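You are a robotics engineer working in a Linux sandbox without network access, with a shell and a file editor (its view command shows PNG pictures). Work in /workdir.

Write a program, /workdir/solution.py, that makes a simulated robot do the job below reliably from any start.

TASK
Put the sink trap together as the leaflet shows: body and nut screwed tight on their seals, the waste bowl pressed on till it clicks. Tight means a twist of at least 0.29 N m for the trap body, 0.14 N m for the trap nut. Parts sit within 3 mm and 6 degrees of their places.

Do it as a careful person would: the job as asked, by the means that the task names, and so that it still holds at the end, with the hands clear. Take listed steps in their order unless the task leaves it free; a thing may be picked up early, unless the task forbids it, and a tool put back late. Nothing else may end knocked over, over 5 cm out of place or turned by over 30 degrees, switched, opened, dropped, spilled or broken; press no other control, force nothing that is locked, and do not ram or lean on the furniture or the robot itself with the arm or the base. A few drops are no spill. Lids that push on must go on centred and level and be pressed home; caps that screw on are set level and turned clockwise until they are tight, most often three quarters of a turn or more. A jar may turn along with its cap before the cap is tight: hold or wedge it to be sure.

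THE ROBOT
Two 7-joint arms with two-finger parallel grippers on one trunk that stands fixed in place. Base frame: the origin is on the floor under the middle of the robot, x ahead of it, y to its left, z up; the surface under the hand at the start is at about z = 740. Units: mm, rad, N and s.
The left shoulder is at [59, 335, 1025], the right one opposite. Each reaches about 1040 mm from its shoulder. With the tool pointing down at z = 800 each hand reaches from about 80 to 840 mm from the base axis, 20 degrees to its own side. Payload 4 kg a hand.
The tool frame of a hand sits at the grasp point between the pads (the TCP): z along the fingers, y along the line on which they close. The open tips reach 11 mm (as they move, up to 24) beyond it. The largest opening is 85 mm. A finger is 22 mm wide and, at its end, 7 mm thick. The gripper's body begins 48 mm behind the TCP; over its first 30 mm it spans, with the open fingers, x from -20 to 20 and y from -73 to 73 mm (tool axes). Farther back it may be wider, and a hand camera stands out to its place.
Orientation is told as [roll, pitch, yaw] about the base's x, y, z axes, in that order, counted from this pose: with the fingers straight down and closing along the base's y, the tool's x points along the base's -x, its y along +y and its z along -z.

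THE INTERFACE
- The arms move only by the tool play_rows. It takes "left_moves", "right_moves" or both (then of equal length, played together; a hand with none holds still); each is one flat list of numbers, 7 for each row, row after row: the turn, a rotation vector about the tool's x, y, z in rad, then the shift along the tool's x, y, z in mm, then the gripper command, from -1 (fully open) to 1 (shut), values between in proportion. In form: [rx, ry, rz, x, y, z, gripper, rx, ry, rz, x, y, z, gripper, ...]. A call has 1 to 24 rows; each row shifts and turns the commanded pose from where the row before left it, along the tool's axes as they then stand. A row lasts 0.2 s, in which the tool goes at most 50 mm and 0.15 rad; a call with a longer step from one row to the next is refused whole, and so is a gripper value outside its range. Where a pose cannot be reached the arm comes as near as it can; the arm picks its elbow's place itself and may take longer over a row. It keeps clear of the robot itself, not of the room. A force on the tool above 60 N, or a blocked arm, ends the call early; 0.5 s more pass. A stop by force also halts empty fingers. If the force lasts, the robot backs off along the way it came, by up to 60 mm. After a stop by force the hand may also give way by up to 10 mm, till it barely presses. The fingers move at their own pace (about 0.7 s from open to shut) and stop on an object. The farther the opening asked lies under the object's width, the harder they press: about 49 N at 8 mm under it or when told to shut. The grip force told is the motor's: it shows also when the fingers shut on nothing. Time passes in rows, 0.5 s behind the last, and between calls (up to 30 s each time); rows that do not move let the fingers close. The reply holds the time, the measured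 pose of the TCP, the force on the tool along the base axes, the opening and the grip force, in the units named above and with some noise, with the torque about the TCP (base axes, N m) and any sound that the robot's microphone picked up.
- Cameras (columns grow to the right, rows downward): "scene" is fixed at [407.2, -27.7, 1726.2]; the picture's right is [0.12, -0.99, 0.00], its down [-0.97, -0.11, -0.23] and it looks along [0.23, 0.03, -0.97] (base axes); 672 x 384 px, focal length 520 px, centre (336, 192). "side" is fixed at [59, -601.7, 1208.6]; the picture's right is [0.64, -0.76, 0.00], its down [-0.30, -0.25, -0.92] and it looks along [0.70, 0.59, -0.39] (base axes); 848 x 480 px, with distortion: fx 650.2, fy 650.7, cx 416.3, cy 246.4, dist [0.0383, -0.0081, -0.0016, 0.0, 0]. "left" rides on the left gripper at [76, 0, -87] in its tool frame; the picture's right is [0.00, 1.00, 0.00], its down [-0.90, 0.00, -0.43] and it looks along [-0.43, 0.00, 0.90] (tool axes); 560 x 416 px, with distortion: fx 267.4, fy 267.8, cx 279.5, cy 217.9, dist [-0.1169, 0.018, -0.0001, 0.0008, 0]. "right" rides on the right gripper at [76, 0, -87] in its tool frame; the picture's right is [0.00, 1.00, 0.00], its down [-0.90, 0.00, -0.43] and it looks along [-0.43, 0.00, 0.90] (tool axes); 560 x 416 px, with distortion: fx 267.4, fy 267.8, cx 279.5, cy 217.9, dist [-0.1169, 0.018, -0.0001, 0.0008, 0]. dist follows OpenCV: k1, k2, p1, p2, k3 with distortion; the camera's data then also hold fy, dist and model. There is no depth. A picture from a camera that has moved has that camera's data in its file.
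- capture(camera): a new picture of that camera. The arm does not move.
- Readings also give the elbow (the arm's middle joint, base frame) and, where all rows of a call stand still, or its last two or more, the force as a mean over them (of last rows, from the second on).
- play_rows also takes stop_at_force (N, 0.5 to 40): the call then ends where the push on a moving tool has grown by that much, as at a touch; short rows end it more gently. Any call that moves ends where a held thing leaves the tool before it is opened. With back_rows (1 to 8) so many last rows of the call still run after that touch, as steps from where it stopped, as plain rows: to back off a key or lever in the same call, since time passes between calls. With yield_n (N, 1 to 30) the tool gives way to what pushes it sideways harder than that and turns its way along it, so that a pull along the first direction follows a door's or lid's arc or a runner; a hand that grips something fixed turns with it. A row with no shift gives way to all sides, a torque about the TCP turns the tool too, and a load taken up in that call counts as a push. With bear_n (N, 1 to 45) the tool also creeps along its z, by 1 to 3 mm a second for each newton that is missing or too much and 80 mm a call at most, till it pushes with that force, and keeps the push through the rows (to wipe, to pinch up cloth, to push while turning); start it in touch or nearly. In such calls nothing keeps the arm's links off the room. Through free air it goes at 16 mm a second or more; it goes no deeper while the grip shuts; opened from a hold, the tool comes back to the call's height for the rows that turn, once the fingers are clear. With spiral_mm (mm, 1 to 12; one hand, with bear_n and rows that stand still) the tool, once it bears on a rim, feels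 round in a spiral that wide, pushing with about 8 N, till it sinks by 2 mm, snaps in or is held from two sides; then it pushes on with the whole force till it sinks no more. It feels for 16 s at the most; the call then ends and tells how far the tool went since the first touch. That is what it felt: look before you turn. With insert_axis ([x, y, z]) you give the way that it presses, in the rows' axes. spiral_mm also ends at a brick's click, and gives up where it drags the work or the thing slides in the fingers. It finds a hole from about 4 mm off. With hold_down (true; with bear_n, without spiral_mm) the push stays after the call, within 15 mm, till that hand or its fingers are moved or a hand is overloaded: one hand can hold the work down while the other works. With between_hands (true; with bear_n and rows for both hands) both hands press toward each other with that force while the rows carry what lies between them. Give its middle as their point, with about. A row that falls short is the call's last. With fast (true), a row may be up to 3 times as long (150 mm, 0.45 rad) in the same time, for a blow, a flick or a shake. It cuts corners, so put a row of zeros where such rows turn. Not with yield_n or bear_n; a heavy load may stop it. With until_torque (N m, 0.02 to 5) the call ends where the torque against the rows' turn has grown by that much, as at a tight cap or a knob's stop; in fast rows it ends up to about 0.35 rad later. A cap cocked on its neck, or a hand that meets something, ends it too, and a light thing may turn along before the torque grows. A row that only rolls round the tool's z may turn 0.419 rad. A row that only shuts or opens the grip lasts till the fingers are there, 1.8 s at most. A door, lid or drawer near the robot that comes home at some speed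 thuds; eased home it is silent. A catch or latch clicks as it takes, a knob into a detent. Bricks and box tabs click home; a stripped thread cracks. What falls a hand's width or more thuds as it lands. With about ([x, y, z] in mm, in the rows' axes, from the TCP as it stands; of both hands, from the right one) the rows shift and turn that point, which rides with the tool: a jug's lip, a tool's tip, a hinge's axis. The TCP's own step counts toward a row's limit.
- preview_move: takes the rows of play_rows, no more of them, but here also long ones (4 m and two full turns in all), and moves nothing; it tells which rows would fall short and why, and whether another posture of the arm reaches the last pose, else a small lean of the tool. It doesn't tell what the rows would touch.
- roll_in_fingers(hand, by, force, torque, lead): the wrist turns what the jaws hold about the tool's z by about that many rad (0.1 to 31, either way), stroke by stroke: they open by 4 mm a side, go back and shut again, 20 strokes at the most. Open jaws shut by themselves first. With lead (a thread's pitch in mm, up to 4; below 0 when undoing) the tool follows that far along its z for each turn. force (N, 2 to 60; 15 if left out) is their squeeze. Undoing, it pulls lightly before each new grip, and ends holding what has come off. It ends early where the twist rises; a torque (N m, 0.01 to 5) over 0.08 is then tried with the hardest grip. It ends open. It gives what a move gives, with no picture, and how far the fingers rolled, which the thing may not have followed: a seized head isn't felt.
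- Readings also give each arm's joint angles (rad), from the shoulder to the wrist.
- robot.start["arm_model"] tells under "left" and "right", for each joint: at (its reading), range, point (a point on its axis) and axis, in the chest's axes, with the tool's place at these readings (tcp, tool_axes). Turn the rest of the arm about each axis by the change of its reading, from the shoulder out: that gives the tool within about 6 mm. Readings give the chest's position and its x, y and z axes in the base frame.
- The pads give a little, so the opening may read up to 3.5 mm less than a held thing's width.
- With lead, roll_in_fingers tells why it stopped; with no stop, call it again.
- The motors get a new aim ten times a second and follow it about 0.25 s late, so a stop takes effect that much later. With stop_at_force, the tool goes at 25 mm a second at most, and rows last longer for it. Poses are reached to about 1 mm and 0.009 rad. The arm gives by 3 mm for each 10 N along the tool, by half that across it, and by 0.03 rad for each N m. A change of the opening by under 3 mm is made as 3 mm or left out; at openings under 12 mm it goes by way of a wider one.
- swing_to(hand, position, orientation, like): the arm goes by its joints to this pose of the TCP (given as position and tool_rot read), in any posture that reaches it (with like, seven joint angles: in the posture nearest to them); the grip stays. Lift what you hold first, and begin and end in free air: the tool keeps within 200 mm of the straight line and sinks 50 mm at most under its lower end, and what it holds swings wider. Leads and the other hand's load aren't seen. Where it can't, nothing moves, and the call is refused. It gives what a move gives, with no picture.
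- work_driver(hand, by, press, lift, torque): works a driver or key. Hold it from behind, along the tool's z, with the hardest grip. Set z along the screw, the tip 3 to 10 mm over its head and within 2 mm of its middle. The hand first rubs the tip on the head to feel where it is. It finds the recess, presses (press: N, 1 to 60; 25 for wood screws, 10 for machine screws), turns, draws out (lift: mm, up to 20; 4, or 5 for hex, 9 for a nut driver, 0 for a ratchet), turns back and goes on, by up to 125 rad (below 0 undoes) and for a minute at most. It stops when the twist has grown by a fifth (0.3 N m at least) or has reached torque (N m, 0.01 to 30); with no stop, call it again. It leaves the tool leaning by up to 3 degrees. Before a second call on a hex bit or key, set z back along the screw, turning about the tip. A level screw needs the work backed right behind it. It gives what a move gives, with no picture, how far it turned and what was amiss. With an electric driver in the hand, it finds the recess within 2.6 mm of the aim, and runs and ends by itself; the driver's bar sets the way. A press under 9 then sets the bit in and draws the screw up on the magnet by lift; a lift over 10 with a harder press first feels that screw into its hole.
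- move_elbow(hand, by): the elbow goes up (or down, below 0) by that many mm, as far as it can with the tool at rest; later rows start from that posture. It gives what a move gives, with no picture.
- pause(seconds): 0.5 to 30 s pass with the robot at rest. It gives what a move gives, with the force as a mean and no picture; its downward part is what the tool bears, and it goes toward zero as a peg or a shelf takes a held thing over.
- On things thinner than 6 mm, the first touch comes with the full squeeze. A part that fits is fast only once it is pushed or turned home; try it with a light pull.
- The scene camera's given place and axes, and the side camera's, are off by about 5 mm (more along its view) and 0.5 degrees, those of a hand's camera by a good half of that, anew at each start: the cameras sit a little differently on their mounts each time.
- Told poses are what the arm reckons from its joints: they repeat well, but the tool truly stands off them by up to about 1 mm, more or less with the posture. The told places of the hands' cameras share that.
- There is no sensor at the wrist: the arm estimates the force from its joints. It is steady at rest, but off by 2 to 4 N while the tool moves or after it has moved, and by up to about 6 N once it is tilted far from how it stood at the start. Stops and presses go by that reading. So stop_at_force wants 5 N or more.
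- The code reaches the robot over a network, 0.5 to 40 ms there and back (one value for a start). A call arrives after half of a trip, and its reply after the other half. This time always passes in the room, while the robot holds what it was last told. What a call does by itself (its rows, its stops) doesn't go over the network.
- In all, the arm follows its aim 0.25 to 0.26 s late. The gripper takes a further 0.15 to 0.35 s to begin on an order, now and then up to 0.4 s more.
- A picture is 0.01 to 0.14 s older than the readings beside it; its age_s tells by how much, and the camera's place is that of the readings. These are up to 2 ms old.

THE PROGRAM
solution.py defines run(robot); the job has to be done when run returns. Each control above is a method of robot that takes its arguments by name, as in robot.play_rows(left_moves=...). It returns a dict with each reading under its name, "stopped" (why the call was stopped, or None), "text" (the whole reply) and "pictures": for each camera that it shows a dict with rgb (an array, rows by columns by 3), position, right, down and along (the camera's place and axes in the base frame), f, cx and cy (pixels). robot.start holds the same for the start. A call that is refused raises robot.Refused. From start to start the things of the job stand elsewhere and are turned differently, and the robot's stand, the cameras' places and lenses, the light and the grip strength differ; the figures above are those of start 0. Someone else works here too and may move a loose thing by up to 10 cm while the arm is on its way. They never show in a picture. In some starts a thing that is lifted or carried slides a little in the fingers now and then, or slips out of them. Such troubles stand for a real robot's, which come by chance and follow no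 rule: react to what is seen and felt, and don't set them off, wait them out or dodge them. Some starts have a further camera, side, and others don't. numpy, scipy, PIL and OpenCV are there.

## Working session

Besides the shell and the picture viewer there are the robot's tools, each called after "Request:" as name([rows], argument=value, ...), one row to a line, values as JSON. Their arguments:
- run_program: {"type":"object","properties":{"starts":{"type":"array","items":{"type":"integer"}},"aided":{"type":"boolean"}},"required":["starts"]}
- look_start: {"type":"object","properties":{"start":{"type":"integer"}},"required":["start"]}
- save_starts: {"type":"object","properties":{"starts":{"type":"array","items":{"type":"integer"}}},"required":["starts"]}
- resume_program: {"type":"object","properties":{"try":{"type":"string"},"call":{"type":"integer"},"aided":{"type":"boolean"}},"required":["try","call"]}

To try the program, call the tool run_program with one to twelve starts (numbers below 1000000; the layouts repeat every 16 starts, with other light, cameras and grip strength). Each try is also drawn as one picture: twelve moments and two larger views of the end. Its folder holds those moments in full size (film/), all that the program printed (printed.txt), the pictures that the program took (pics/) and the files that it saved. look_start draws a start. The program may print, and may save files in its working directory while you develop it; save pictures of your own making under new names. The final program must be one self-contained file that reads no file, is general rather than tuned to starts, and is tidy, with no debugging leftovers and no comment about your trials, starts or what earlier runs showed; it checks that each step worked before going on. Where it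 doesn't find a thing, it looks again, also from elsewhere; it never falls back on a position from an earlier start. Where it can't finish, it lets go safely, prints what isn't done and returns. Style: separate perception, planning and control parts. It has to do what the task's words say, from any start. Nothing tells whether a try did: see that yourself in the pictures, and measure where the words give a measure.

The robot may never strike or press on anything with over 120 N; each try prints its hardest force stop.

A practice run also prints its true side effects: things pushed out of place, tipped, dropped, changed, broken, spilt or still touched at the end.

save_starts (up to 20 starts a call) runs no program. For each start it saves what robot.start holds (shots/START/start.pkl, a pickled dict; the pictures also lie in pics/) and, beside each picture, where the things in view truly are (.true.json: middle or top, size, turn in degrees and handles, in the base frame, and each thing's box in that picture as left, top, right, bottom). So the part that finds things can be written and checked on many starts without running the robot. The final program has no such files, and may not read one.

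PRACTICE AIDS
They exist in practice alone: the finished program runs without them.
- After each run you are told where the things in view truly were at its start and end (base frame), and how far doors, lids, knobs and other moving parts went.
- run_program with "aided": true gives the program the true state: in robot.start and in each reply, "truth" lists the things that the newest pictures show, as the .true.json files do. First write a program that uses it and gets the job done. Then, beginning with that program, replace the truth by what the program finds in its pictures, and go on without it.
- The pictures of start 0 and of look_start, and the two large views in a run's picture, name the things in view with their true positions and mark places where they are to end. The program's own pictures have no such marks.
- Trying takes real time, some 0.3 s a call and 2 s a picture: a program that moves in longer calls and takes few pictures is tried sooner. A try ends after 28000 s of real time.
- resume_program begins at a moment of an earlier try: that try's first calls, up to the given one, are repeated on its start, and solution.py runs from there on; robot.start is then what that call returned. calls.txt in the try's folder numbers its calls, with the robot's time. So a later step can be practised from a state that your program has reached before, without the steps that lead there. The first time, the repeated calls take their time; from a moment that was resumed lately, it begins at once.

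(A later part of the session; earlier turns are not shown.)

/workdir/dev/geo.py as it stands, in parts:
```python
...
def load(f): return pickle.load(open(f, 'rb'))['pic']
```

```bash
cd /workdir; sed -n '/^\[17[4-9]/,$p' runs/031_start5/moves.txt | cut -c1-260; ls runs/031_start5 | head -100 | tr '\n' ' '; cat dev/vt.py
```

```text
[174  253.6] paus r n0 {'seconds': 0.5} [425.4, -112.7, 830.6] [-0.016, 1.419, -1.588] F[1.9, 1.7, 2.0] T0.34 g85.1   j[-0.791, 1.408, -0.768, 1.995, -0.822, 0.707, 2.765]
[175  254.5] play r n2  [435.2, -121.5, 830.2] [-0.014, 1.417, -1.586] F[2.1, 2.6, 2.7] T0.33 g85.1   j[-0.789, 1.395, -0.754, 1.958, -0.801, 0.75, 2.733]
[178  256.6] play l n2  [435.5, -7.2, 884.5] [-0.005, 0.0, -2.08] F[-1.1, 0.5, -0.3] T-0.02 g58.2   j[1.429, 1.098, 1.527, 1.567, -1.093, 1.539, -0.942]
[179  258.2] play l n5 {'stop_at_force': 7.0} [435.6, -7.0, 862.4] [-0.007, 0.001, -2.08] F[-0.8, 0.9, 0.7] T-0.04 g58.2   j[1.426, 1.124, 1.499, 1.592, -1.119, 1.501, -0.929]
[180  258.9] play l n1  [435.4, -7.1, 862.4] [0.002, 0.002, -2.089] F[-0.1, 1.1, -0.5] T-0.04 g58.2   j[1.433, 1.122, 1.501, 1.602, -1.122, 1.491, -0.916]
[181  260.7] play l n1  [435.4, -7.1, 862.5] [0.003, 0.002, -2.089] F[0.0, 1.1, -0.8] T-0.01 g38.1   j[1.433, 1.122, 1.501, 1.602, -1.122, 1.491, -0.918]
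[182  264.4] play l n16  [435.9, -7.5, 862.5] [0.005, 0.002, 1.0] F[-0.2, 0.2, -0.1] T0.08 g38.1   j[1.257, 0.798, 0.923, 1.585, -0.691, 1.117, 1.981]
[183  265.5] play l n1  [435.0, -7.2, 862.6] [-0.004, 0.0, 1.0] F[0.0, 1.0, -0.1] T0.04 g58.2   j[1.264, 0.792, 0.925, 1.599, -0.691, 1.103, 1.983]
[184  266.8] play l n4  [435.1, -7.2, 886.5] [-0.005, 0.0, 1.0] F[-1.2, 0.5, -1.2] T0.02 g58.2   j[1.271, 0.757, 0.939, 1.571, -0.654, 1.148, 1.955]
[187  272.3] play l n12  [435.4, -7.0, 885.8] [0.005, 0.0, -1.377] F[0.9, 1.2, 0.0] T0.04 g58.2   j[1.438, 1.192, 1.665, 1.574, -1.19, 1.651, -1.593]
[190  274.5] play l n2  [436.7, -7.9, 884.4] [-0.003, 0.005, -1.382] F[-0.2, 0.5, 0.3] T0.02 g58.2   j[1.428, 1.194, 1.655, 1.56, -1.189, 1.656, -1.595]
[191  276.0] play l n5 {'stop_at_force': 7.0} [436.2, -8.6, 862.5] [-0.003, 0.005, -1.382] F[-0.2, -0.2, 1.0] T0.07 g58.2   j[1.429, 1.22, 1.625, 1.587, -1.215, 1.62, -1.585]
[192  276.8] play l n1  [436.4, -8.0, 862.6] [-0.002, -0.005, -1.38] F[0.4, 1.0, -0.2] T-0.09 g58.2   j[1.431, 1.216, 1.627, 1.599, -1.22, 1.614, -1.578]
[193  278.4] play l n1  [436.4, -7.7, 862.4] [0.0, -0.003, -1.38] F[-0.9, 0.6, 0.1] T-0.06 g38.4   j[1.433, 1.216, 1.627, 1.599, -1.218, 1.613, -1.578]
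[195  280.4] play r n4  [436.5, -76.4, 798.3] [0.007, 1.098, -1.562] F[1.2, -1.1, 3.3] T0.32 g85.1   j[-0.613, 1.244, -0.808, 2.049, -0.925, 0.398, 2.681]
[196  283.7] play r n14 {'stop_at_force': 9.0} [437.1, -13.6, 767.0] [0.009, 1.098, -1.562] F[1.5, 0.5, 1.9] T0.18 g85.1   j[-0.541, 1.454, -0.963, 2.014, -0.857, 0.143, 2.641]
[197  284.4] play r n1  [437.0, -13.7, 766.8] [-0.012, 1.101, -1.579] F[2.0, 0.5, 2.0] T0.26 g85.1   j[-0.538, 1.45, -0.956, 2.009, -0.859, 0.155, 2.634]
[198  286.2] play r n1  [437.0, -13.8, 766.9] [-0.012, 1.101, -1.579] F[1.9, 0.1, 2.0] T0.19 g57.3   j[-0.539, 1.45, -0.956, 2.009, -0.859, 0.155, 2.634]
[199  287.3] play l n3  [436.4, -7.7, 862.4] [0.0, -0.003, -1.38] F[-0.7, 0.5, 0.4] T-0.11 g38.4   j[1.433, 1.216, 1.627, 1.599, -1.218, 1.613, -1.578]
[200  288.6] play l n4  [436.4, -7.7, 862.4] [0.0, -0.004, -1.416] F[0.1, 0.3, -0.5] T-0.19 g38.4   j[1.433, 1.213, 1.621, 1.599, -1.215, 1.607, -1.545]
[201  289.9] play l n4  [436.4, -7.7, 862.4] [0.0, -0.003, -1.45] F[-1.1, -0.3, 0.4] T-0.13 g38.4   j[1.433, 1.21, 1.616, 1.599, -1.211, 1.602, -1.511]
[202  291.2] play l n4  [436.4, -7.7, 862.3] [0.0, -0.004, -1.486] F[-0.3, -0.4, -0.5] T-0.06 g38.4   j[1.433, 1.204, 1.611, 1.599, -1.208, 1.597, -1.478]
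[203  292.6] play l n4  [436.4, -7.7, 862.3] [0.0, -0.003, -1.519] F[-1.4, 0.7, -0.6] T0.05 g38.4   j[1.433, 1.211, 1.618, 1.599, -1.213, 1.606, -1.442]
[204  293.9] play l n4  [436.4, -7.7, 862.3] [0.0, -0.004, -1.557] F[-0.7, 1.1, -0.4] T0.08 g38.1   j[1.431, 1.206, 1.611, 1.599, -1.21, 1.6, -1.405]
[205  295.2] play l n4  [436.4, -7.7, 862.3] [0.0, -0.003, -1.566] F[0.4, -0.7, -1.2] T-0.03 g38.1   j[1.431, 1.204, 1.611, 1.599, -1.208, 1.599, -1.396]
[206  296.5] play l n4  [436.4, -7.6, 862.3] [0.0, -0.004, -1.583] F[-0.3, -0.3, -0.3] T0.1 g38.1   j[1.431, 1.203, 1.607, 1.599, -1.206, 1.595, -1.381]
[207  297.8] play l n4  [436.3, -7.6, 862.3] [0.0, -0.004, -1.601] F[-0.7, -0.1, -0.1] T0.08 g38.1   j[1.431, 1.201, 1.606, 1.599, -1.204, 1.593, -1.363]
[208  299.1] play l n4  [436.4, -7.6, 862.3] [0.0, -0.004, -1.614] F[-1.1, 0.2, -0.5] T0.07 g38.1   j[1.431, 1.199, 1.602, 1.599, -1.203, 1.592, -1.351]
[209  300.4] play l n4  [436.4, -7.6, 862.3] [0.0, -0.005, -1.629] F[-0.5, 1.1, 0.7] T0.03 g38.1   j[1.431, 1.197, 1.6, 1.599, -1.201, 1.59, -1.337]
[210  301.7] play l n4  [436.4, -7.6, 862.3] [0.0, -0.005, -1.646] F[-1.0, 0.8, 0.1] T0.06 g38.1   j[1.431, 1.196, 1.599, 1.599, -1.199, 1.587, -1.321]
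[211  303.0] play l n4  [436.4, -7.6, 862.2] [0.0, -0.005, -1.654] F[-0.7, 0.1, -0.2] T-0.07 g38.1   j[1.431, 1.196, 1.597, 1.599, -1.199, 1.587, -1.312]
[212  304.4] play l n4  [436.4, -7.6, 862.2] [0.0, -0.005, -1.677] F[-2.3, 0.6, -0.8] T0.01 g38.1   j[1.431, 1.192, 1.593, 1.599, -1.196, 1.583, -1.292]
[213  305.7] play l n4  [436.4, -7.6, 862.2] [0.0, -0.005, -1.684] F[-0.5, 1.2, 0.0] T-0.03 g38.1   j[1.431, 1.19, 1.592, 1.599, -1.196, 1.581, -1.283]
[214  307.0] play l n4  [436.4, -7.6, 862.2] [0.0, -0.005, -1.702] F[-1.5, 1.0, 0.1] T-0.01 g38.1   j[1.431, 1.189, 1.588, 1.599, -1.194, 1.58, -1.267]
[215  308.3] play l n4  [436.4, -7.6, 862.2] [0.0, -0.005, -1.717] F[-2.1, 0.6, 0.5] T0.02 g38.1   j[1.431, 1.187, 1.587, 1.599, -1.192, 1.578, -1.253]
[216  309.6] play l n4  [436.4, -7.6, 862.2] [0.0, -0.005, -1.729] F[-2.5, 1.5, 0.5] T0.0 g38.1   j[1.431, 1.185, 1.585, 1.599, -1.19, 1.576, -1.241]
[217  310.9] play l n4  [436.4, -7.6, 862.2] [0.0, -0.005, -1.747] F[-2.2, 0.5, 1.1] T0.05 g38.1   j[1.429, 1.183, 1.581, 1.599, -1.189, 1.573, -1.223]
[218  312.2] play l n4  [436.4, -7.6, 862.2] [0.0, -0.005, -1.765] F[-1.3, 1.2, 0.5] T0.07 g38.1   j[1.429, 1.182, 1.578, 1.597, -1.185, 1.571, -1.208]
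[219  313.5] play l n4  [436.4, -7.6, 862.2] [0.0, -0.005, -1.778] F[-1.2, 0.7, 1.2] T0.04 g38.1   j[1.429, 1.19, 1.59, 1.597, -1.194, 1.581, -1.19]
[220  314.8] play l n4  [436.4, -7.7, 862.2] [-0.002, -0.005, -1.792] F[-2.4, 0.0, 3.3] T0.05 g38.1   j[1.429, 1.189, 1.588, 1.597, -1.192, 1.58, -1.178]
[221  316.1] play l n4  [436.4, -7.6, 862.2] [0.0, -0.006, -1.81] F[-1.3, 0.2, 0.0] T-0.01 g38.1   j[1.429, 1.187, 1.585, 1.597, -1.19, 1.578, -1.161]
[222  317.5] play l n4  [436.4, -7.6, 862.2] [0.0, -0.005, -1.824] F[-1.4, -0.1, 0.1] T-0.05 g38.1   j[1.429, 1.185, 1.583, 1.597, -1.19, 1.574, -1.147]
[223  318.8] play l n4  [436.4, -7.6, 862.1] [0.0, -0.005, -1.838] F[-1.3, -0.2, 1.2] T-0.09 g38.1   j[1.429, 1.183, 1.581, 1.597, -1.189, 1.573, -1.133]
[224  320.1] play l n4  [436.4, -7.6, 862.1] [0.0, -0.005, -1.853] F[-1.7, -0.2, 0.6] T-0.12 g38.1   j[1.429, 1.182, 1.578, 1.597, -1.187, 1.571, -1.119]
[225  321.4] play l n4  [436.4, -7.6, 862.1] [-0.002, -0.005, -1.867] F[-2.7, 0.0, 0.2] T0.01 g38.1   j[1.429, 1.18, 1.576, 1.597, -1.185, 1.569, -1.107]
[226  322.7] play l n4  [436.5, -7.6, 862.1] [-0.002, -0.006, -1.883] F[-2.4, 0.3, 0.8] T0.03 g38.1   j[1.429, 1.178, 1.574, 1.597, -1.182, 1.567, -1.091]
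[227  324.0] play l n4  [436.4, -7.6, 862.1] [-0.002, -0.005, -1.901] F[-1.6, 1.1, -0.6] T0.0 g38.1   j[1.429, 1.176, 1.571, 1.597, -1.18, 1.564, -1.075]
[228  325.3] play l n4  [436.4, -7.6, 862.1] [-0.002, -0.005, -1.915] F[-1.0, 1.4, -0.1] T0.11 g38.1   j[1.429, 1.175, 1.569, 1.597, -1.178, 1.562, -1.061]
[229  326.6] play l n4  [436.4, -7.6, 862.1] [-0.002, -0.005, -1.929] F[0.1, 1.3, -0.8] T0.14 g38.1   j[1.429, 1.173, 1.566, 1.597, -1.176, 1.56, -1.049]
[230  327.9] play l n4  [436.4, -7.6, 862.1] [-0.002, -0.005, -1.942] F[-1.7, 1.2, -0.3] T0.07 g38.1   j[1.429, 1.171, 1.564, 1.597, -1.175, 1.559, -1.035]
[231  329.3] play l n4  [436.4, -7.6, 862.1] [-0.001, -0.005, -1.96] F[-1.4, 1.5, -0.2] T0.05 g38.1   j[1.429, 1.169, 1.56, 1.597, -1.173, 1.555, -1.019]
[232  330.6] play l n4  [436.4, -7.6, 862.1] [-0.002, -0.005, -1.974] F[-2.1, 1.5, 0.5] T0.1 g38.1   j[1.428, 1.168, 1.559, 1.597, -1.171, 1.553, -1.007]
[233  331.9] play l n4  [436.4, -7.6, 862.1] [-0.002, -0.004, -1.988] F[-1.1, 0.1, -0.9] T0.09 g38.1   j[1.428, 1.166, 1.557, 1.597, -1.169, 1.552, -0.993]
[234  333.2] play l n4  [436.4, -7.6, 862.1] [-0.002, -0.003, -2.0] F[-0.8, 0.5, -0.2] T0.12 g38.1   j[1.428, 1.164, 1.555, 1.595, -1.168, 1.55, -0.981]
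[235  334.5] play l n4  [436.6, -7.5, 862.0] [-0.002, -0.005, -2.02] F[-1.2, -0.7, 1.0] T0.09 g38.1   j[1.428, 1.162, 1.552, 1.595, -1.166, 1.546, -0.965]
[236  335.8] play l n4  [436.6, -7.5, 862.0] [0.0, -0.005, -2.035] F[-0.8, -0.4, -0.3] T0.07 g38.1   j[1.428, 1.161, 1.548, 1.597, -1.164, 1.543, -0.948]
[237  337.1] play l n4  [436.6, -7.5, 862.0] [0.0, -0.005, -2.051] F[-0.2, 0.7, -0.2] T-0.02 g38.1   j[1.428, 1.159, 1.546, 1.595, -1.162, 1.541, -0.935]
[238  338.4] play l n4  [436.6, -7.5, 862.0] [-0.002, -0.004, -2.065] F[0.0, 2.0, -0.8] T-0.02 g38.1   j[1.428, 1.157, 1.545, 1.595, -1.161, 1.539, -0.922]
[239  339.8] play l n4  [436.6, -7.5, 862.0] [-0.002, -0.003, -2.079] F[-1.4, -0.7, 0.6] T-0.01 g38.1   j[1.428, 1.164, 1.553, 1.595, -1.166, 1.548, -0.904]
[240  341.1] play l n4  [436.7, -7.5, 862.0] [-0.001, -0.004, -2.093] F[-1.6, -0.4, 1.2] T-0.04 g38.1   j[1.428, 1.162, 1.552, 1.595, -1.166, 1.546, -0.89]
[241  342.4] play l n1  [436.6, -7.5, 862.0] [-0.001, -0.004, -2.093] F[-1.1, -0.1, -0.6] T-0.06 g58.2   j[1.428, 1.162, 1.552, 1.595, -1.164, 1.546, -0.892]
[242  343.5] play r n1  [437.0, -13.9, 766.9] [-0.011, 1.101, -1.578] F[1.7, 2.8, 0.5] T0.18 g85.1   j[-0.539, 1.45, -0.958, 2.009, -0.857, 0.155, 2.634]
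[243  345.2] play r n6  [436.4, -76.3, 798.2] [-0.011, 1.101, -1.579] F[1.0, 2.3, 3.5] T0.12 g85.1   j[-0.641, 1.278, -0.853, 2.046, -0.819, 0.363, 2.58]
[244  346.6] play r n4  [437.4, -125.2, 830.0] [0.0, 1.42, -1.573] F[3.9, 1.6, 0.7] T0.51 g85.1   j[-0.834, 1.442, -0.822, 1.946, -0.691, 0.707, 2.635]
[245  348.0] play l n4  [436.9, -7.3, 886.2] [0.0, -0.004, -2.093] F[-0.7, 0.5, -1.1] T-0.11 g58.2   j[1.429, 1.122, 1.569, 1.567, -1.126, 1.573, -0.911]
calls.txt film film.png fits.pkl moves.txt pics printed.txt solution.py state_fit_body_91.pkl state_fit_cup_seal_63.pkl state_get_ready_1.pkl state_set_out_cup_12.pkl state_tighten_body_174.pkl v007l.pkl v009r.pkl v015r.pkl v018r.pkl v024r.pkl v026r.pkl v033r.pkl v035r.pkl v037r.pkl v040r.pkl v043r.pkl v049l.pkl v051l.pkl v053l.pkl v056l.pkl v059l.pkl v069l.pkl v072l.pkl v078l.pkl v081l.pkl v082r.pkl v084l.pkl v085r.pkl v089l.pkl v090r.pkl v094l.pkl v097l.pkl v107l.pkl v109l.pkl v110r.pkl v114l.pkl v115r.pkl v121l.pkl v122r.pkl v131l.pkl v132r.pkl v141l.pkl v142r.pkl v151l.pkl v152r.pkl v162l.pkl v163r.pkl v172l.pkl v173r.pkl v176l.pkl v177r.pkl v185l.pkl v186r.pkl v188l.pkl v189r.pkl v194r.pkl v246l.pkl v247r.pkl import sys, glob, pickle, json, time, os
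src = ''.join(open(f).read() for f in sorted(glob.glob('/workdir/src/[0-9]*.py')))
exec(compile(src, 'sol', 'exec'))
np.set_printoptions(suppress=True, linewidth=200, precision=2)
BY = {p.name: p for p in PARTS}
def load013(f):
    d = pickle.load(open(f, 'rb'))
    v = View(d['pic'], [Gripper(Pose(d['p'], d['R']), d['gap'])]); v.raw = d['pic']['rgb']
    return v, d['truth']
def rep_hands(rep):
    return [Gripper(Pose(rep[h + '_position'], Rotation.from_euler('xyz', rep[h + '_tool_rot']).as_matrix() @ FINGERS_DOWN), rep[h + '_finger_gap']) for h in ('left', 'right')]
def truth_pose(t):
    c = np.array(t['centre'], float); yaw = np.radians(t['yaw']); part = BY[t['name']]
    z = t['foot_top_z'][0]
    if part is BODY: c -= 13.5 * level(yaw)
    return Placed(part, upright(c[0], c[1], z, yaw))
def draw(view, placeds, others=(), box=None, s=3, hands=False):
    im = np.clip(getattr(view, 'raw', view.rgb), 0, 255).astype(np.uint8)
    if box is None:
        uv = np.concatenate([view.project(p.skin) for p in placeds]); c = (uv.min(0) + uv.max(0)) / 2; r = (uv.max(0) - uv.min(0)).max() / 2 + 15
        box = (c[0] - r, c[1] - r, 2 * r, 2 * r); s = s / (2 * r) if s > 20 else s
    x0, y0, w, h = box
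    M = np.array([[s, 0, -x0 * s], [0, s, -y0 * s]], float)
    im = cv2.warpAffine(im, M, (int(round(w * s)), int(round(h * s))), flags=cv2.INTER_CUBIC)
    for p in placeds:
        e = view.edges(p, [o for o in [*others, *placeds] if o is not p])
        if not len(e.local): continue
        uv = view.project(p.pose.to_world(e.local))
        off, cert = view.find_edges(p.part.tone, uv, e.normals, 2)
        for q, o, c, wt in zip(uv, off, cert, e.weights):
            q = (q - [x0, y0]) * s
            col = (0, 255, 0) if c * np.exp(-(o / 1.2) ** 2) > 0.4 else (255, 0, 255)
            cv2.circle(im, (int(q[0] * 16), int(q[1] * 16)), 20 if wt > 0.45 else 12, col, -1, cv2.LINE_AA, 4)
    if hands:
        for g in view.hands:
            for lo, hi in g.boxes(False):
                for a in range(3):
                    for i in (0, 1):
                        for j in (0, 1):
                            P = np.zeros((12, 3)); P[:, a] = np.linspace(lo[a], hi[a], 12); P[:, (a + 1) % 3] = (lo, hi)[i][(a + 1) % 3]; P[:, (a + 2) % 3] = (lo, hi)[j][(a + 2) % 3]
                            P = g.pose.to_world(P); P = P[view.camera.to_local(P)[:, 2] > 15]
                            if len(P) > 1: cv2.polylines(im, [((view.project(P) - [x0, y0]) * s).astype(np.int32)], False, (0, 255, 255), 1)
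    return im
def mosaic(ims, cols, out='/workdir/view/a.png'):
    w = max(i.shape[1] for i in ims); h = max(i.shape[0] for i in ims)
    W = np.zeros((h * ((len(ims) + cols - 1) // cols), w * cols, 3), np.uint8)
    for k, i in enumerate(ims): W[(k // cols) * h:(k // cols) * h + i.shape[0], (k % cols) * w:(k % cols) * w + i.shape[1]] = i
    cv2.imwrite(out, W[:, :, ::-1])
def label(im, text):
    cv2.putText(im, text, (3, 14), 0, 0.45, (0, 0, 0), 3, cv2.LINE_AA); cv2.putText(im, text, (3, 14), 0, 0.45, (255, 255, 0), 1, cv2.LINE_AA); return im
```

```bash
cd /workdir; python3 -c "
import pickle,glob
for f in sorted(glob.glob('runs/031_start5/v*.pkl')):
    if int(f.split('/v')[1][:3])<108: continue
    t=pickle.load(open(f,'rb'))['truth']
    print(f[-9:], *[(n, t[n]['centre'], t[n]['yaw'], t[n]['foot_top_z']) for n in ('trap cup','trap body','cup seal')])
print(t['trap body'])
"; tail -5 runs/031_start5/calls.txt; sed -n 170,178p runs/031_start5/calls.txt | cut -c1-200; cat dev/e15.py
```

```text
v109l.pkl ('trap cup', [423.0, 0.0, 767.0], -10.0, [740.0, 794.0]) ('trap body', [423.0, -13.0, 846.0], -86.0, [809.0, 883.0]) ('cup seal', [422.0, 1.0, 779.0], -90.0, [776.0, 781.0])
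v110r.pkl ('trap cup', [423.0, 0.0, 767.0], -10.0, [740.0, 794.0]) ('trap body', [423.0, -13.0, 846.0], -86.0, [809.0, 883.0]) ('cup seal', [422.0, 1.0, 779.0], -90.0, [776.0, 781.0])
v114l.pkl ('trap cup', [423.0, 0.0, 767.0], -10.0, [740.0, 794.0]) ('trap body', [424.0, -13.0, 834.0], -86.0, [797.0, 872.0]) ('cup seal', [422.0, 1.0, 779.0], -90.0, [776.0, 781.0])
v115r.pkl ('trap cup', [423.0, 0.0, 767.0], -10.0, [740.0, 794.0]) ('trap body', [424.0, -13.0, 834.0], -86.0, [797.0, 872.0]) ('cup seal', [422.0, 1.0, 779.0], -90.0, [776.0, 781.0])
v121l.pkl ('trap cup', [424.0, 0.0, 767.0], -22.0, [740.0, 794.0]) ('trap body', [419.0, -13.0, 827.0], -112.0, [790.0, 864.0]) ('cup seal', [425.0, -1.0, 779.0], -102.0, [776.0, 781.0])
v122r.pkl ('trap cup', [424.0, 0.0, 767.0], -22.0, [740.0, 794.0]) ('trap body', [419.0, -13.0, 827.0], -112.0, [790.0, 864.0]) ('cup seal', [425.0, -1.0, 779.0], -102.0, [776.0, 781.0])
v131l.pkl ('trap cup', [426.0, -2.0, 767.0], -27.0, [740.0, 794.0]) ('trap body', [436.0, 7.0, 825.0], 43.0, [788.0, 862.0]) ('cup seal', [427.0, -2.0, 779.0], -108.0, [776.0, 781.0])
v132r.pkl ('trap cup', [426.0, -2.0, 767.0], -27.0, [740.0, 794.0]) ('trap body', [436.0, 7.0, 825.0], 43.0, [788.0, 862.0]) ('cup seal', [427.0, -2.0, 779.0], -108.0, [776.0, 781.0])
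v141l.pkl ('trap cup', [429.0, -4.0, 767.0], -37.0, [740.0, 794.0]) ('trap body', [416.0, -8.0, 824.0], -163.0, [787.0, 861.0]) ('cup seal', [430.0, -5.0, 779.0], -118.0, [776.0, 781.0])
v142r.pkl ('trap cup', [429.0, -4.0, 767.0], -37.0, [740.0, 794.0]) ('trap body', [416.0, -8.0, 824.0], -163.0, [787.0, 861.0]) ('cup seal', [430.0, -5.0, 779.0], -118.0, [776.0, 781.0])
v151l.pkl ('trap cup', [431.0, -4.0, 767.0], -40.0, [740.0, 794.0]) ('trap body', [444.0, -7.0, 822.0], -9.0, [785.0, 859.0]) ('cup seal', [431.0, -5.0, 779.0], -120.0, [776.0, 781.0])
v152r.pkl ('trap cup', [431.0, -4.0, 767.0], -40.0, [740.0, 794.0]) ('trap body', [444.0, -7.0, 822.0], -9.0, [785.0, 859.0]) ('cup seal', [431.0, -5.0, 779.0], -120.0, [776.0, 781.0])
v162l.pkl ('trap cup', [433.0, -6.0, 767.0], -45.0, [740.0, 794.0]) ('trap body', [422.0, 2.0, 820.0], 144.0, [783.0, 857.0]) ('cup seal', [433.0, -6.0, 779.0], -126.0, [776.0, 781.0])
v163r.pkl ('trap cup', [433.0, -6.0, 767.0], -45.0, [740.0, 794.0]) ('trap body', [422.0, 2.0, 820.0], 144.0, [783.0, 857.0]) ('cup seal', [433.0, -6.0, 779.0], -126.0, [776.0, 781.0])
v172l.pkl ('trap cup', [436.0, -7.0, 767.0], -51.0, [740.0, 794.0]) ('trap body', [442.0, -19.0, 819.0], -62.0, [782.0, 856.0]) ('cup seal', [436.0, -8.0, 779.0], -132.0, [776.0, 781.0])
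v173r.pkl ('trap cup', [436.0, -7.0, 767.0], -51.0, [740.0, 794.0]) ('trap body', [442.0, -19.0, 819.0], -62.0, [782.0, 856.0]) ('cup seal', [436.0, -8.0, 779.0], -132.0, [776.0, 781.0])
v176l.pkl ('trap cup', [436.0, -7.0, 767.0], -51.0, [740.0, 794.0]) ('trap body', [442.0, -19.0, 819.0], -62.0, [782.0, 856.0]) ('cup seal', [436.0, -8.0, 779.0], -132.0, [776.0, 781.0])
v177r.pkl ('trap cup', [436.0, -7.0, 767.0], -51.0, [740.0, 794.0]) ('trap body', [442.0, -19.0, 819.0], -62.0, [782.0, 856.0]) ('cup seal', [436.0, -8.0, 779.0], -132.0, [776.0, 781.0])
v185l.pkl ('trap cup', [436.0, -8.0, 767.0], 126.0, [740.0, 794.0]) ('trap body', [431.0, 5.0, 819.0], 114.0, [782.0, 856.0]) ('cup seal', [436.0, -7.0, 779.0], 46.0, [776.0, 781.0])
v186r.pkl ('trap cup', [436.0, -8.0, 767.0], 126.0, [740.0, 794.0]) ('trap body', [431.0, 5.0, 819.0], 114.0, [782.0, 856.0]) ('cup seal', [436.0, -7.0, 779.0], 46.0, [776.0, 781.0])
v188l.pkl ('trap cup', [436.0, -8.0, 767.0], 126.0, [740.0, 794.0]) ('trap body', [431.0, 5.0, 819.0], 114.0, [782.0, 856.0]) ('cup seal', [436.0, -7.0, 779.0], 46.0, [776.0, 781.0])
v189r.pkl ('trap cup', [436.0, -8.0, 767.0], 126.0, [740.0, 794.0]) ('trap body', [431.0, 5.0, 819.0], 114.0, [782.0, 856.0]) ('cup seal', [436.0, -7.0, 779.0], 46.0, [776.0, 781.0])
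v194r.pkl ('trap cup', [437.0, -8.0, 767.0], 126.0, [740.0, 794.0]) ('trap body', [431.0, 5.0, 819.0], 114.0, [782.0, 856.0]) ('cup seal', [436.0, -7.0, 779.0], 46.0, [776.0, 781.0])
v246l.pkl ('trap cup', [437.0, -8.0, 767.0], 126.0, [740.0, 794.0]) ('trap body', [441.0, 5.0, 818.0], 73.0, [781.0, 855.0]) ('cup seal', [437.0, -7.0, 779.0], 46.0, [776.0, 781.0])
v247r.pkl ('trap cup', [437.0, -8.0, 767.0], 126.0, [740.0, 794.0]) ('trap body', [441.0, 5.0, 818.0], 73.0, [781.0, 855.0]) ('cup seal', [437.0, -7.0, 779.0], 46.0, [776.0, 781.0])
{'name': 'trap body', 'centre': [441.0, 5.0, 818.0], 'size': [85.0, 58.0, 74.0], 'yaw': 73.0, 'tilt': 0, 'foot_top_z': [781.0, 855.0]}
243 345.2 s play_rows
244 346.6 s play_rows
245 348.0 s play_rows
246 348.0 s capture
247 348.0 s capture
170 248.2 s play_rows
171 251.7 s play_rows
172 251.8 s capture
173 251.8 s capture
174 253.6 s pause
175 254.5 s play_rows
176 254.5 s capture
177 254.5 s capture
178 256.6 s play_rows
def run(robot):
    b = Bot(robot)
    h = 'left'; v = 'right'
    def st(tag):
        r = b.last; t = b.truth
        print(tag, r[h + '_position'], r[h + '_tool_rot'], r[h + '_wrist_force'], r[h + '_wrist_torque'], '|', r[v + '_wrist_torque'], 'cup', t['trap cup']['centre'], t['trap cup']['yaw'], 'rel', rel(b, 'trap body', 'trap cup'), (r['stopped'] or '')[:80], extra(r)[:200])
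    look(b, h)
    b.sync(h); lift(b, h, 8); go(b, h, [420, 0, 866], down(0.6 + 1.17)); go(b, h, [420, 0, 861.5])
    b.set_grip(h, grip_cmd(56)); go(b, h, [420, 0, 880]); go(b, h, [420, 0, 880], down(1.57)); look(b, h, 'trap body', 'trap cup')
    c = cen(b, 'trap cup'); go(b, h, [c[0], c[1], 863], tol=0.5); b.set_grip(h, 1)
    dip = np.radians(27); R = vise_R(np.pi / 2, dip)
    p = np.array([c[0], c[1], 764]) - 5 * R[:, 2]
    rep = b.note(robot.swing_to(hand=v, position=list(p - 150 * R[:, 2]), orientation=list(R_to_rpy(R)))); b.sync(v); print(rep['text'])
    b.snap(v, 'v0')
    for d in (80, 40, 20, 10, 0):
        go(b, v, p - d * R[:, 2], R, step=15); brief(b, v, d)
    b.snap(v, 'v1'); b.snap(h, 'v2')
    b.set_grip(v, 1); st('vise'); b.snap(v, 'v3'); b.snap('scene', 'v4')
    print(b.last['text'])
```

```bash
cd /workdir; ls runs | tr '\n' ' '; echo; for d in runs/02[0-9]* runs/030*; do echo "== $d $(wc -l < $d/printed.txt) $(wc -l < $d/calls.txt)"; done; cat dev/e16.py | head -40
```

```text
002_start3 003_start3 004_start3 005_start3 006_start3 007_start3 008_start3 009_start3 010_start3 011_start3 012_start13 012_start5 013_start0 013_start11 013_start15 013_start3 013_start7 013_start9 014_start3 015_start13 015_start5 016_start5 017_start5 018_start5 019_start5 020_start5 021_start5 022_start5 023_start5 024_start5 025_start5 026_start5 027_start5 028_start5 029_start5 030_start5 031_start5 
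== runs/020_start5 40 236
== runs/021_start5 52 204
== runs/022_start5 31 235
== runs/023_start5 28 248
== runs/024_start5 37 284
== runs/025_start5 35 307
== runs/026_start5 37 345
== runs/027_start5 11 352
== runs/028_start5 32 380
== runs/029_start5 73 448
== runs/030_start5 19 371
def run(robot):
    b = Bot(robot)
    h = 'left'; v = 'right'
    def st(tag):
        r = b.last; t = b.truth
        print(tag, r[h + '_position'], r[h + '_tool_rot'][2], r[h + '_wrist_force'], r[h + '_wrist_torque'], '|', r[v + '_tool_rot'][2], r[v + '_wrist_torque'][2], 'cup', t['trap cup']['yaw'], 'body', t['trap body']['yaw'], 'rel', rel(b, 'trap body', 'trap cup'), (r['stopped'] or '')[:80], extra(r)[:200])
    look(b, h); st('start')
    for k in range(30):
        roll(b, h, 0.012); st(k)
```

```bash
cd /workdir; for d in 018 019 020; do echo "== $d"; cut -c1-230 runs/${d}_start5/printed.txt | tail -34; done
```

```text
== 018
turn t 143.8 [395.1, -41.0, 764.1] [-0.005, -0.003, -0.204] F [-3.3, 0.9, 15.5] T [0.02, 0.24, 0.18] 0.0  
      body 76.0 [785.0, 859.0] cup [286.0, -15.0, 767.0] 56.0 rel 20.0 seal [776.0, 782.0]
grip left t 146.4 p [395.2, -40.6, 764.5] [-0.004, 0.0, -0.206] F [-0.8, 0.5, -1.9] T [0.03, 0.0, -0.01] gap 50.6 0.1  
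open t 146.4 [395.2, -40.6, 764.5] [-0.004, 0.0, -0.206] F [-0.8, 0.5, -1.9] T [0.03, 0.0, -0.01] 50.6  
      body 76.0 [785.0, 859.0] cup [286.0, -15.0, 767.0] 56.0 rel 20.0 seal [776.0, 782.0]
grip left t 155.4 p [285.5, -16.3, 763.8] [0.0, 0.004, -1.288] F [-0.5, 0.1, 0.5] T [0.09, -0.06, -0.02] gap 0.0 29.6  
grip t 157.1 [285.5, -16.3, 763.8] [0.0, 0.002, -1.288] F [-2.4, 4.2, 14.3] T [0.13, -0.04, -0.04] 0.0  
      body 55.0 [713.0, 839.0] cup [214.0, 12.0, 740.0] 28.0 rel 27.0 seal [714.0, 778.0]
turn t 161.6 [283.9, -21.4, 763.7] [0.005, 0.003, 2.394] F [-1.6, -3.9, 13.7] T [-0.17, 0.44, 0.12] 0.0  
      body 53.0 [713.0, 839.0] cup [213.0, 12.0, 739.0] 27.0 rel 26.0 seal [713.0, 776.0]
turn t 166.0 [284.7, -20.5, 763.9] [-0.005, 0.0, -0.204] F [-2.5, -0.7, 16.9] T [-0.2, 0.09, 0.12] 0.0  
      body 53.0 [713.0, 839.0] cup [213.0, 12.0, 738.0] 27.0 rel 26.0 seal [713.0, 776.0]
grip left t 168.7 p [284.4, -19.9, 764.4] [-0.005, -0.002, -0.205] F [-0.8, 0.4, 0.6] T [-0.17, -0.03, -0.01] gap 49.9 0.1  
open t 168.7 [284.4, -19.9, 764.4] [-0.005, -0.002, -0.205] F [-0.8, 0.4, 0.6] T [-0.17, -0.03, -0.01] 49.9  
      body 53.0 [713.0, 839.0] cup [213.0, 12.0, 738.0] 27.0 rel 26.0 seal [713.0, 776.0]
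   go left hand out of reach, approached as far as the arm can: row 3 (row 3: the arm would meet the robot's body; short by 10.0 mm and 0.0 rad)
grip left t 176.6 p [204.0, 2.2, 760.2] [0.005, 0.005, -1.287] F [-0.3, -0.5, 0.8] T [0.06, 0.04, 0.1] gap 0.0 20.4  heard: thud, thud
grip t 178.3 [203.8, 2.4, 732.4] [0.005, 0.005, -1.285] F [-0.8, 1.0, 0.6] T [-0.15, -0.08, 0.05] 0.0  
      body 153.0 [-14.0, 84.0] cup [511.0, 162.0, 30.0] 163.0 rel -10.0 seal [-5.0, 63.0]
turn t 180.4 [203.7, 3.1, 703.8] [-0.003, 0.007, -2.143] F [-1.4, 0.8, 0.4] T [-0.14, 0.01, 0.0] 0.0  left hand out of reach, approached as far as the arm can: row 5 (row 5: the arm would meet the robot's body; short by 0.0 mm and
      body 153.0 [-14.0, 84.0] cup [511.0, 162.0, 30.0] 163.0 rel -10.0 seal [-5.0, 63.0]
turn t 181.2 [203.5, 3.2, 703.0] [-0.003, 0.007, -2.17] F [-0.9, -0.4, 0.2] T [0.03, 0.18, -0.08] 0.0  left hand out of reach, approached as far as the arm can: row 1 (row 1: the arm would meet the robot's body; short by 0.0 mm an
      body 153.0 [-14.0, 84.0] cup [511.0, 162.0, 30.0] 163.0 rel -10.0 seal [-5.0, 63.0]
grip left t 187.4 p [199.8, 4.3, 707.9] [-0.007, 0.007, -2.173] F [-4.2, 2.7, 1.4] T [-0.12, 0.05, -0.16] gap 19.8 0.1  
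open t 187.4 [199.8, 4.3, 707.9] [-0.007, 0.007, -2.173] F [-4.2, 2.7, 1.4] T [-0.12, 0.05, -0.16] 19.8  
      body 153.0 [-14.0, 84.0] cup [511.0, 162.0, 30.0] 163.0 rel -10.0 seal [-5.0, 63.0]
   go left hand out of reach, approached as far as the arm can: row 1 (row 1: the arm would meet the robot's body; short by 18.0 mm and 0.122 rad)
grip left t 190.3 p [204.2, 5.5, 706.6] [-0.003, 0.009, -2.103] F [-2.1, 0.6, -0.3] T [-0.11, -0.22, 0.13] gap 0.0 27.8  
grip t 191.0 [204.1, 5.5, 704.8] [-0.003, 0.009, -2.103] F [-1.5, 0.7, 0.2] T [-0.11, -0.03, 0.09] 0.0  left hand out of reach, approached as far as the arm can: row 1 (row 1: the arm would meet the robot's body; short by 0.0 mm a
      body 153.0 [-14.0, 84.0] cup [511.0, 162.0, 30.0] 163.0 rel -10.0 seal [-5.0, 63.0]
turn t 191.8 [203.9, 5.3, 703.6] [0.0, 0.011, -2.157] F [-1.3, 0.2, 1.7] T [-0.17, 0.04, 0.06] 0.0  left hand out of reach, approached as far as the arm can: row 1 (row 1: the arm would meet the robot's body; short by 0.0 mm and 0
      body 153.0 [-14.0, 84.0] cup [511.0, 162.0, 30.0] 163.0 rel -10.0 seal [-5.0, 63.0]
turn t 192.7 [203.5, 5.4, 702.0] [-0.004, 0.009, -2.187] F [-0.8, -0.3, 2.0] T [-0.08, 0.04, -0.11] 0.0  left hand out of reach, approached as far as the arm can: row 1 (row 1: the arm would meet the robot's body; short by 0.0 mm 
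      body 153.0 [-14.0, 84.0] cup [511.0, 162.0, 30.0] 163.0 rel -10.0 seal [-5.0, 63.0]
== 019
turn t 156.8 [424.5, -3.0, 866.6] [0.005, 0.008, 2.403] F [-3.0, 1.9, 15.4] T [-0.39, 0.0, 0.0] 38.1  
      j [1.375, 0.866, 1.148, 1.642, -0.85, 1.201, 0.712] body 16.0 [783.0, 857.0] cup [424.0, -2.0, 767.0] -56.0 rel 72.0 seal [776.0, 781.0]
turn t 160.0 [423.6, -2.6, 865.8] [-0.003, 0.007, 0.6] F [-3.4, 1.4, 13.1] T [-0.06, -0.09, 0.15] 38.1  
      j [1.114, 0.674, 0.613, 1.628, -0.454, 0.984, 2.192] body -88.0 [782.0, 856.0] cup [425.0, -3.0, 767.0] -57.0 rel -31.0 seal [776.0, 781.0]
grip left t 162.3 p [423.2, -2.4, 865.8] [-0.003, 0.007, 0.6] F [-1.7, 1.3, 0.6] T [-0.38, -0.22, 0.16] gap 56.3 0.0  
back t 166.9 [423.1, -1.8, 882.8] [0.005, -0.002, -2.079] F [0.9, 0.6, 0.3] T [-0.12, 0.31, 0.01] 56.3  
      j [1.461, 1.044, 1.484, 1.63, -1.051, 1.461, -0.946] body -88.0 [782.0, 856.0] cup [424.0, -2.0, 767.0] -57.0 rel -31.0 seal [776.0, 781.0]
grip left t 170.4 p [424.4, -3.0, 865.9] [0.005, 0.005, -2.082] F [-0.7, -0.3, 0.4] T [0.02, -0.16, -0.04] gap 38.4 37.5  
grip t 172.1 [424.4, -2.9, 865.8] [0.007, 0.004, -2.082] F [-4.4, 1.7, 15.8] T [0.11, -0.08, -0.04] 38.4  
      j [1.456, 1.063, 1.454, 1.642, -1.068, 1.424, -0.937] body -88.0 [782.0, 856.0] cup [425.0, -3.0, 767.0] -57.0 rel -31.0 seal [776.0, 781.0]
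turn t 175.3 [427.1, -2.5, 864.4] [0.002, 0.012, 2.402] F [-0.5, 1.8, 13.5] T [-0.3, -0.11, 0.14] 38.1  
      j [1.326, 0.813, 1.031, 1.639, -0.766, 1.129, 0.649] body 170.0 [781.0, 855.0] cup [428.0, -3.0, 767.0] -63.0 rel -127.0 seal [776.0, 781.0]
turn t 178.6 [426.4, -3.3, 863.7] [-0.009, -0.002, 0.602] F [-1.4, 0.9, 11.3] T [0.13, -0.21, 0.08] 38.1  
      j [1.04, 0.653, 0.485, 1.625, -0.358, 0.944, 2.108] body 67.0 [781.0, 855.0] cup [427.0, -4.0, 767.0] -140.0 rel -153.0 seal [776.0, 781.0]
grip left t 180.8 p [426.0, -2.8, 863.7] [-0.009, -0.002, 0.602] F [-0.9, 0.4, -0.3] T [-0.03, -0.07, -0.09] gap 56.3 0.0  
back t 185.5 [424.4, -3.1, 879.4] [0.007, 0.004, -2.082] F [-0.6, 0.9, 0.8] T [-0.15, -0.01, -0.09] 56.3  
      j [1.464, 1.084, 1.524, 1.625, -1.087, 1.496, -0.925] body 67.0 [781.0, 855.0] cup [426.0, -3.0, 767.0] -140.0 rel -153.0 seal [776.0, 781.0]
grip left t 188.2 p [426.6, -3.6, 864.3] [-0.003, 0.002, -2.084] F [0.2, 0.0, 1.0] T [-0.09, 0.11, -0.04] gap 38.4 37.0  
grip t 189.9 [426.8, -3.7, 864.3] [-0.003, -0.002, -2.084] F [-3.4, 1.8, 15.6] T [-0.02, 0.13, -0.03] 38.4  
      j [1.445, 1.1, 1.489, 1.627, -1.101, 1.475, -0.92] body 68.0 [781.0, 855.0] cup [427.0, -4.0, 767.0] -140.0 rel -152.0 seal [776.0, 781.0]
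turn t 193.2 [428.7, -4.7, 862.9] [-0.002, 0.002, 2.403] F [0.3, -1.5, 12.7] T [0.03, -0.09, 0.07] 38.1  
      j [1.344, 0.855, 1.089, 1.621, -0.81, 1.176, 0.672] body -32.0 [781.0, 855.0] cup [429.0, -5.0, 767.0] 121.0 rel -153.0 seal [776.0, 781.0]
turn t 196.5 [428.4, -5.7, 862.4] [-0.002, -0.001, 0.599] F [0.3, -0.2, 13.3] T [-0.07, 0.04, 0.26] 38.1  
      j [1.075, 0.675, 0.548, 1.609, -0.405, 0.97, 2.15] body -135.0 [781.0, 855.0] cup [429.0, -6.0, 767.0] 18.0 rel -153.0 seal [776.0, 781.0]
grip left t 199.0 p [428.3, -5.5, 862.4] [-0.002, 0.0, 0.595] F [-0.1, 1.0, -0.2] T [-0.18, 0.03, 0.17] gap 56.3 0.2  
back t 203.7 [426.7, -4.2, 877.4] [-0.003, 0.005, -2.075] F [-1.1, 2.4, -0.9] T [-0.54, -0.11, -0.03] 56.3  
      j [1.445, 1.047, 1.456, 1.607, -1.042, 1.454, -0.967] body -135.0 [781.0, 855.0] cup [429.0, -5.0, 767.0] 18.0 rel -153.0 seal [776.0, 781.0]
grip left t 207.1 p [429.5, -5.4, 863.6] [0.005, -0.002, -2.079] F [-0.9, 0.3, -0.1] T [-0.16, -0.04, 0.0] gap 38.4 36.0  
grip t 208.8 [429.7, -5.4, 863.6] [0.006, -0.005, -2.079] F [-4.8, 2.5, 15.9] T [-0.09, 0.04, 0.0] 38.4  
      j [1.435, 1.056, 1.424, 1.625, -1.065, 1.415, -0.951] body -135.0 [781.0, 855.0] cup [430.0, -6.0, 767.0] 18.0 rel -153.0 seal [776.0, 781.0]
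turn t 212.1 [431.6, -6.3, 862.1] [0.002, 0.011, 2.409] F [-0.8, 0.7, 14.0] T [-0.16, -0.06, 0.18] 38.1  
      j [1.307, 0.819, 1.005, 1.618, -0.756, 1.127, 0.628] body 125.0 [781.0, 855.0] cup [432.0, -6.0, 767.0] -82.0 rel -153.0 seal [776.0, 781.0]
turn t 215.3 [430.2, -6.9, 861.8] [0.0, 0.0, 0.605] F [-3.6, 2.1, 14.5] T [-0.08, -0.16, -0.02] 38.1  
      j [1.021, 0.667, 0.463, 1.597, -0.344, 0.96, 2.091] body 23.0 [781.0, 855.0] cup [431.0, -7.0, 767.0] 178.0 rel -155.0 seal [776.0, 781.0]
== 020
    [425.0, 0.4, 869.3] [-0.003, -0.002, 1.203] [-0.4, 0.8, -0.9] [-0.09, -0.02, -0.02] [788.0, 863.0] cup [426.0, 1.0, 775.0] rel -156.0  
    [425.2, 0.7, 869.4] [-0.004, 0.0, 0.902] [-1.2, -0.1, -1.0] [-0.09, -0.01, 0.08] [788.0, 863.0] cup [426.0, 1.0, 775.0] rel -155.0  
N=15 [425.7, -0.4, 861.8] [0.0, 0.003, 2.991] [-2.4, 0.3, 14.3] [0.13, 0.11, -0.01] [781.0, 855.0] cup [426.0, -1.0, 767.0] rel -156.0  
    [426.5, -0.7, 861.8] [0.0, 0.004, 2.7] [-1.3, 1.2, 14.1] [-0.06, 0.29, 0.06] [781.0, 855.0] cup [427.0, 0.0, 767.0] rel -155.0  
    [426.6, -1.1, 861.8] [0.0, 0.005, 2.398] [-1.8, 0.8, 14.6] [0.06, -0.06, -0.13] [781.0, 855.0] cup [427.0, -1.0, 767.0] rel -156.0  
    [426.4, -2.1, 861.7] [0.0, 0.003, 2.098] [-0.4, -0.6, 12.4] [-0.08, 0.14, 0.03] [781.0, 855.0] cup [427.0, -2.0, 767.0] rel -156.0  
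    [425.9, -1.6, 861.8] [0.0, 0.005, 1.798] [-3.5, 0.8, 15.9] [0.23, 0.17, 0.17] [781.0, 855.0] cup [426.0, -1.0, 767.0] rel -156.0  
    [425.8, -1.4, 861.8] [0.0, 0.003, 1.498] [-2.5, -1.3, 13.3] [0.22, 0.31, 0.11] [781.0, 855.0] cup [426.0, -1.0, 767.0] rel -156.0  
    [425.7, -1.3, 861.8] [0.0, 0.002, 1.197] [-0.3, 0.6, 13.8] [-0.05, 0.47, 0.04] [781.0, 855.0] cup [426.0, -1.0, 767.0] rel -156.0  
    [425.6, -0.9, 861.9] [0.0, 0.0, 0.897] [-2.1, 0.5, 14.5] [0.26, 0.35, -0.02] [781.0, 855.0] cup [426.0, -1.0, 767.0] rel -156.0  
N=25 [427.0, -0.4, 861.9] [0.0, 0.005, 3.004] [-0.6, 3.4, 25.3] [0.02, 0.51, 0.04] [781.0, 855.0] cup [427.0, 0.0, 767.0] rel -156.0  
    [427.4, -1.1, 861.8] [0.0, 0.004, 2.704] [-1.8, 1.4, 21.7] [0.08, -0.1, 0.3] [781.0, 855.0] cup [428.0, -1.0, 767.0] rel -156.0  
    [427.9, -2.0, 861.9] [0.0, 0.005, 2.41] [-0.5, 0.1, 23.1] [0.11, -0.14, 0.09] [781.0, 855.0] cup [428.0, -2.0, 767.0] rel -156.0  
    [427.2, -2.6, 861.8] [0.0, 0.005, 2.11] [-1.7, -1.2, 24.1] [0.11, 0.41, 0.25] [781.0, 855.0] cup [428.0, -3.0, 767.0] rel -156.0  
    [426.5, -3.4, 861.7] [0.0, 0.007, 1.806] [-0.7, 0.4, 23.7] [-0.36, 0.63, 0.09] [781.0, 855.0] cup [427.0, -3.0, 767.0] rel -156.0  
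    [425.5, -3.2, 861.9] [-0.002, 0.007, 1.505] [-4.1, -0.5, 26.6] [0.34, 0.75, 0.07] [781.0, 855.0] cup [426.0, -3.0, 767.0] rel -156.0  
    [425.5, -3.5, 861.9] [-0.002, 0.002, 1.206] [-1.5, -1.4, 20.6] [-0.05, 0.73, 0.2] [781.0, 855.0] cup [426.0, -3.0, 767.0] rel -156.0  
    [425.5, -3.2, 861.9] [0.0, 0.002, 0.907] [-4.5, -1.5, 23.9] [0.37, 0.2, 0.22] [781.0, 855.0] cup [426.0, -3.0, 767.0] rel -156.0  
N=35 [426.5, -0.7, 861.8] [0.002, 0.002, 2.995] [-6.1, 1.7, 31.0] [0.65, 0.28, 0.01] [781.0, 855.0] cup [427.0, -1.0, 767.0] rel -156.0  
    [428.7, -1.9, 861.9] [0.0, 0.005, 2.709] [-3.1, 0.1, 32.9] [0.57, 0.37, 0.29] [781.0, 855.0] cup [429.0, -2.0, 767.0] rel -156.0  
    [428.5, -3.8, 861.8] [0.0, 0.012, 2.4] [-1.7, -2.1, 33.6] [0.38, 0.49, 0.21] [781.0, 855.0] cup [429.0, -4.0, 767.0] rel -156.0  
    [428.6, -4.1, 861.8] [0.0, 0.016, 2.105] [-1.3, -0.3, 34.1] [-0.08, 0.79, 0.29] [781.0, 855.0] cup [429.0, -4.0, 767.0] rel -156.0  
    [428.5, -5.7, 861.8] [-0.002, 0.014, 1.801] [-1.0, -2.1, 31.4] [-0.11, 0.54, 0.17] [781.0, 855.0] cup [429.0, -6.0, 767.0] rel -156.0  
    [428.5, -5.4, 861.8] [0.0, 0.01, 1.501] [-6.7, 0.6, 35.8] [-0.12, -0.34, 0.03] [781.0, 855.0] cup [429.0, -5.0, 767.0] rel -156.0  
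    [426.7, -5.4, 861.8] [-0.002, 0.009, 1.206] [-6.4, -2.3, 34.7] [0.37, 0.21, 0.01] [781.0, 855.0] cup [427.0, -6.0, 767.0] rel -156.0  
    [426.7, -4.9, 861.8] [-0.002, 0.004, 0.903] [-3.9, -1.0, 33.6] [0.37, 0.75, 0.17] [781.0, 855.0] cup [427.0, -5.0, 767.0] rel -156.0  
N=45 [428.8, -1.9, 861.7] [-0.002, 0.007, 2.995] [-4.1, 6.6, 45.8] [-0.04, 0.61, 0.1] [781.0, 855.0] cup [429.0, -2.0, 767.0] rel -156.0  
    [430.3, -4.1, 861.6] [0.002, 0.01, 2.699] [-4.1, 0.3, 41.3] [0.08, 0.02, 0.09] [781.0, 855.0] cup [431.0, -4.0, 767.0] rel -156.0  
    [430.2, -5.0, 861.9] [-0.002, 0.016, 2.4] [-1.9, 1.1, 43.0] [-0.23, 0.77, 0.26] [781.0, 855.0] cup [431.0, -5.0, 767.0] rel -156.0  
    [429.9, -6.3, 861.8] [-0.002, 0.017, 2.098] [-0.4, 1.2, 41.2] [-0.45, 0.76, 0.21] [781.0, 855.0] cup [431.0, -6.0, 767.0] rel -156.0  
    [429.4, -7.4, 861.8] [-0.002, 0.021, 1.801] [-2.6, -2.2, 42.4] [0.26, 0.26, 0.23] [781.0, 855.0] cup [430.0, -8.0, 767.0] rel -156.0  
    [429.1, -7.4, 861.8] [-0.002, 0.017, 1.501] [-5.5, 0.2, 48.3] [0.11, 0.66, 0.3] [781.0, 855.0] cup [430.0, -7.0, 767.0] rel -157.0  
    [427.4, -7.8, 861.7] [-0.002, 0.01, 1.204] [-5.6, -1.6, 44.5] [0.1, 0.83, 0.47] [781.0, 855.0] cup [428.0, -8.0, 767.0] rel -157.0  
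    [426.4, -6.9, 861.8] [-0.002, 0.005, 0.904] [-5.1, -0.7, 41.8] [0.14, 0.88, 0.19] [781.0, 855.0] cup [427.0, -7.0, 767.0] rel -156.0  
```

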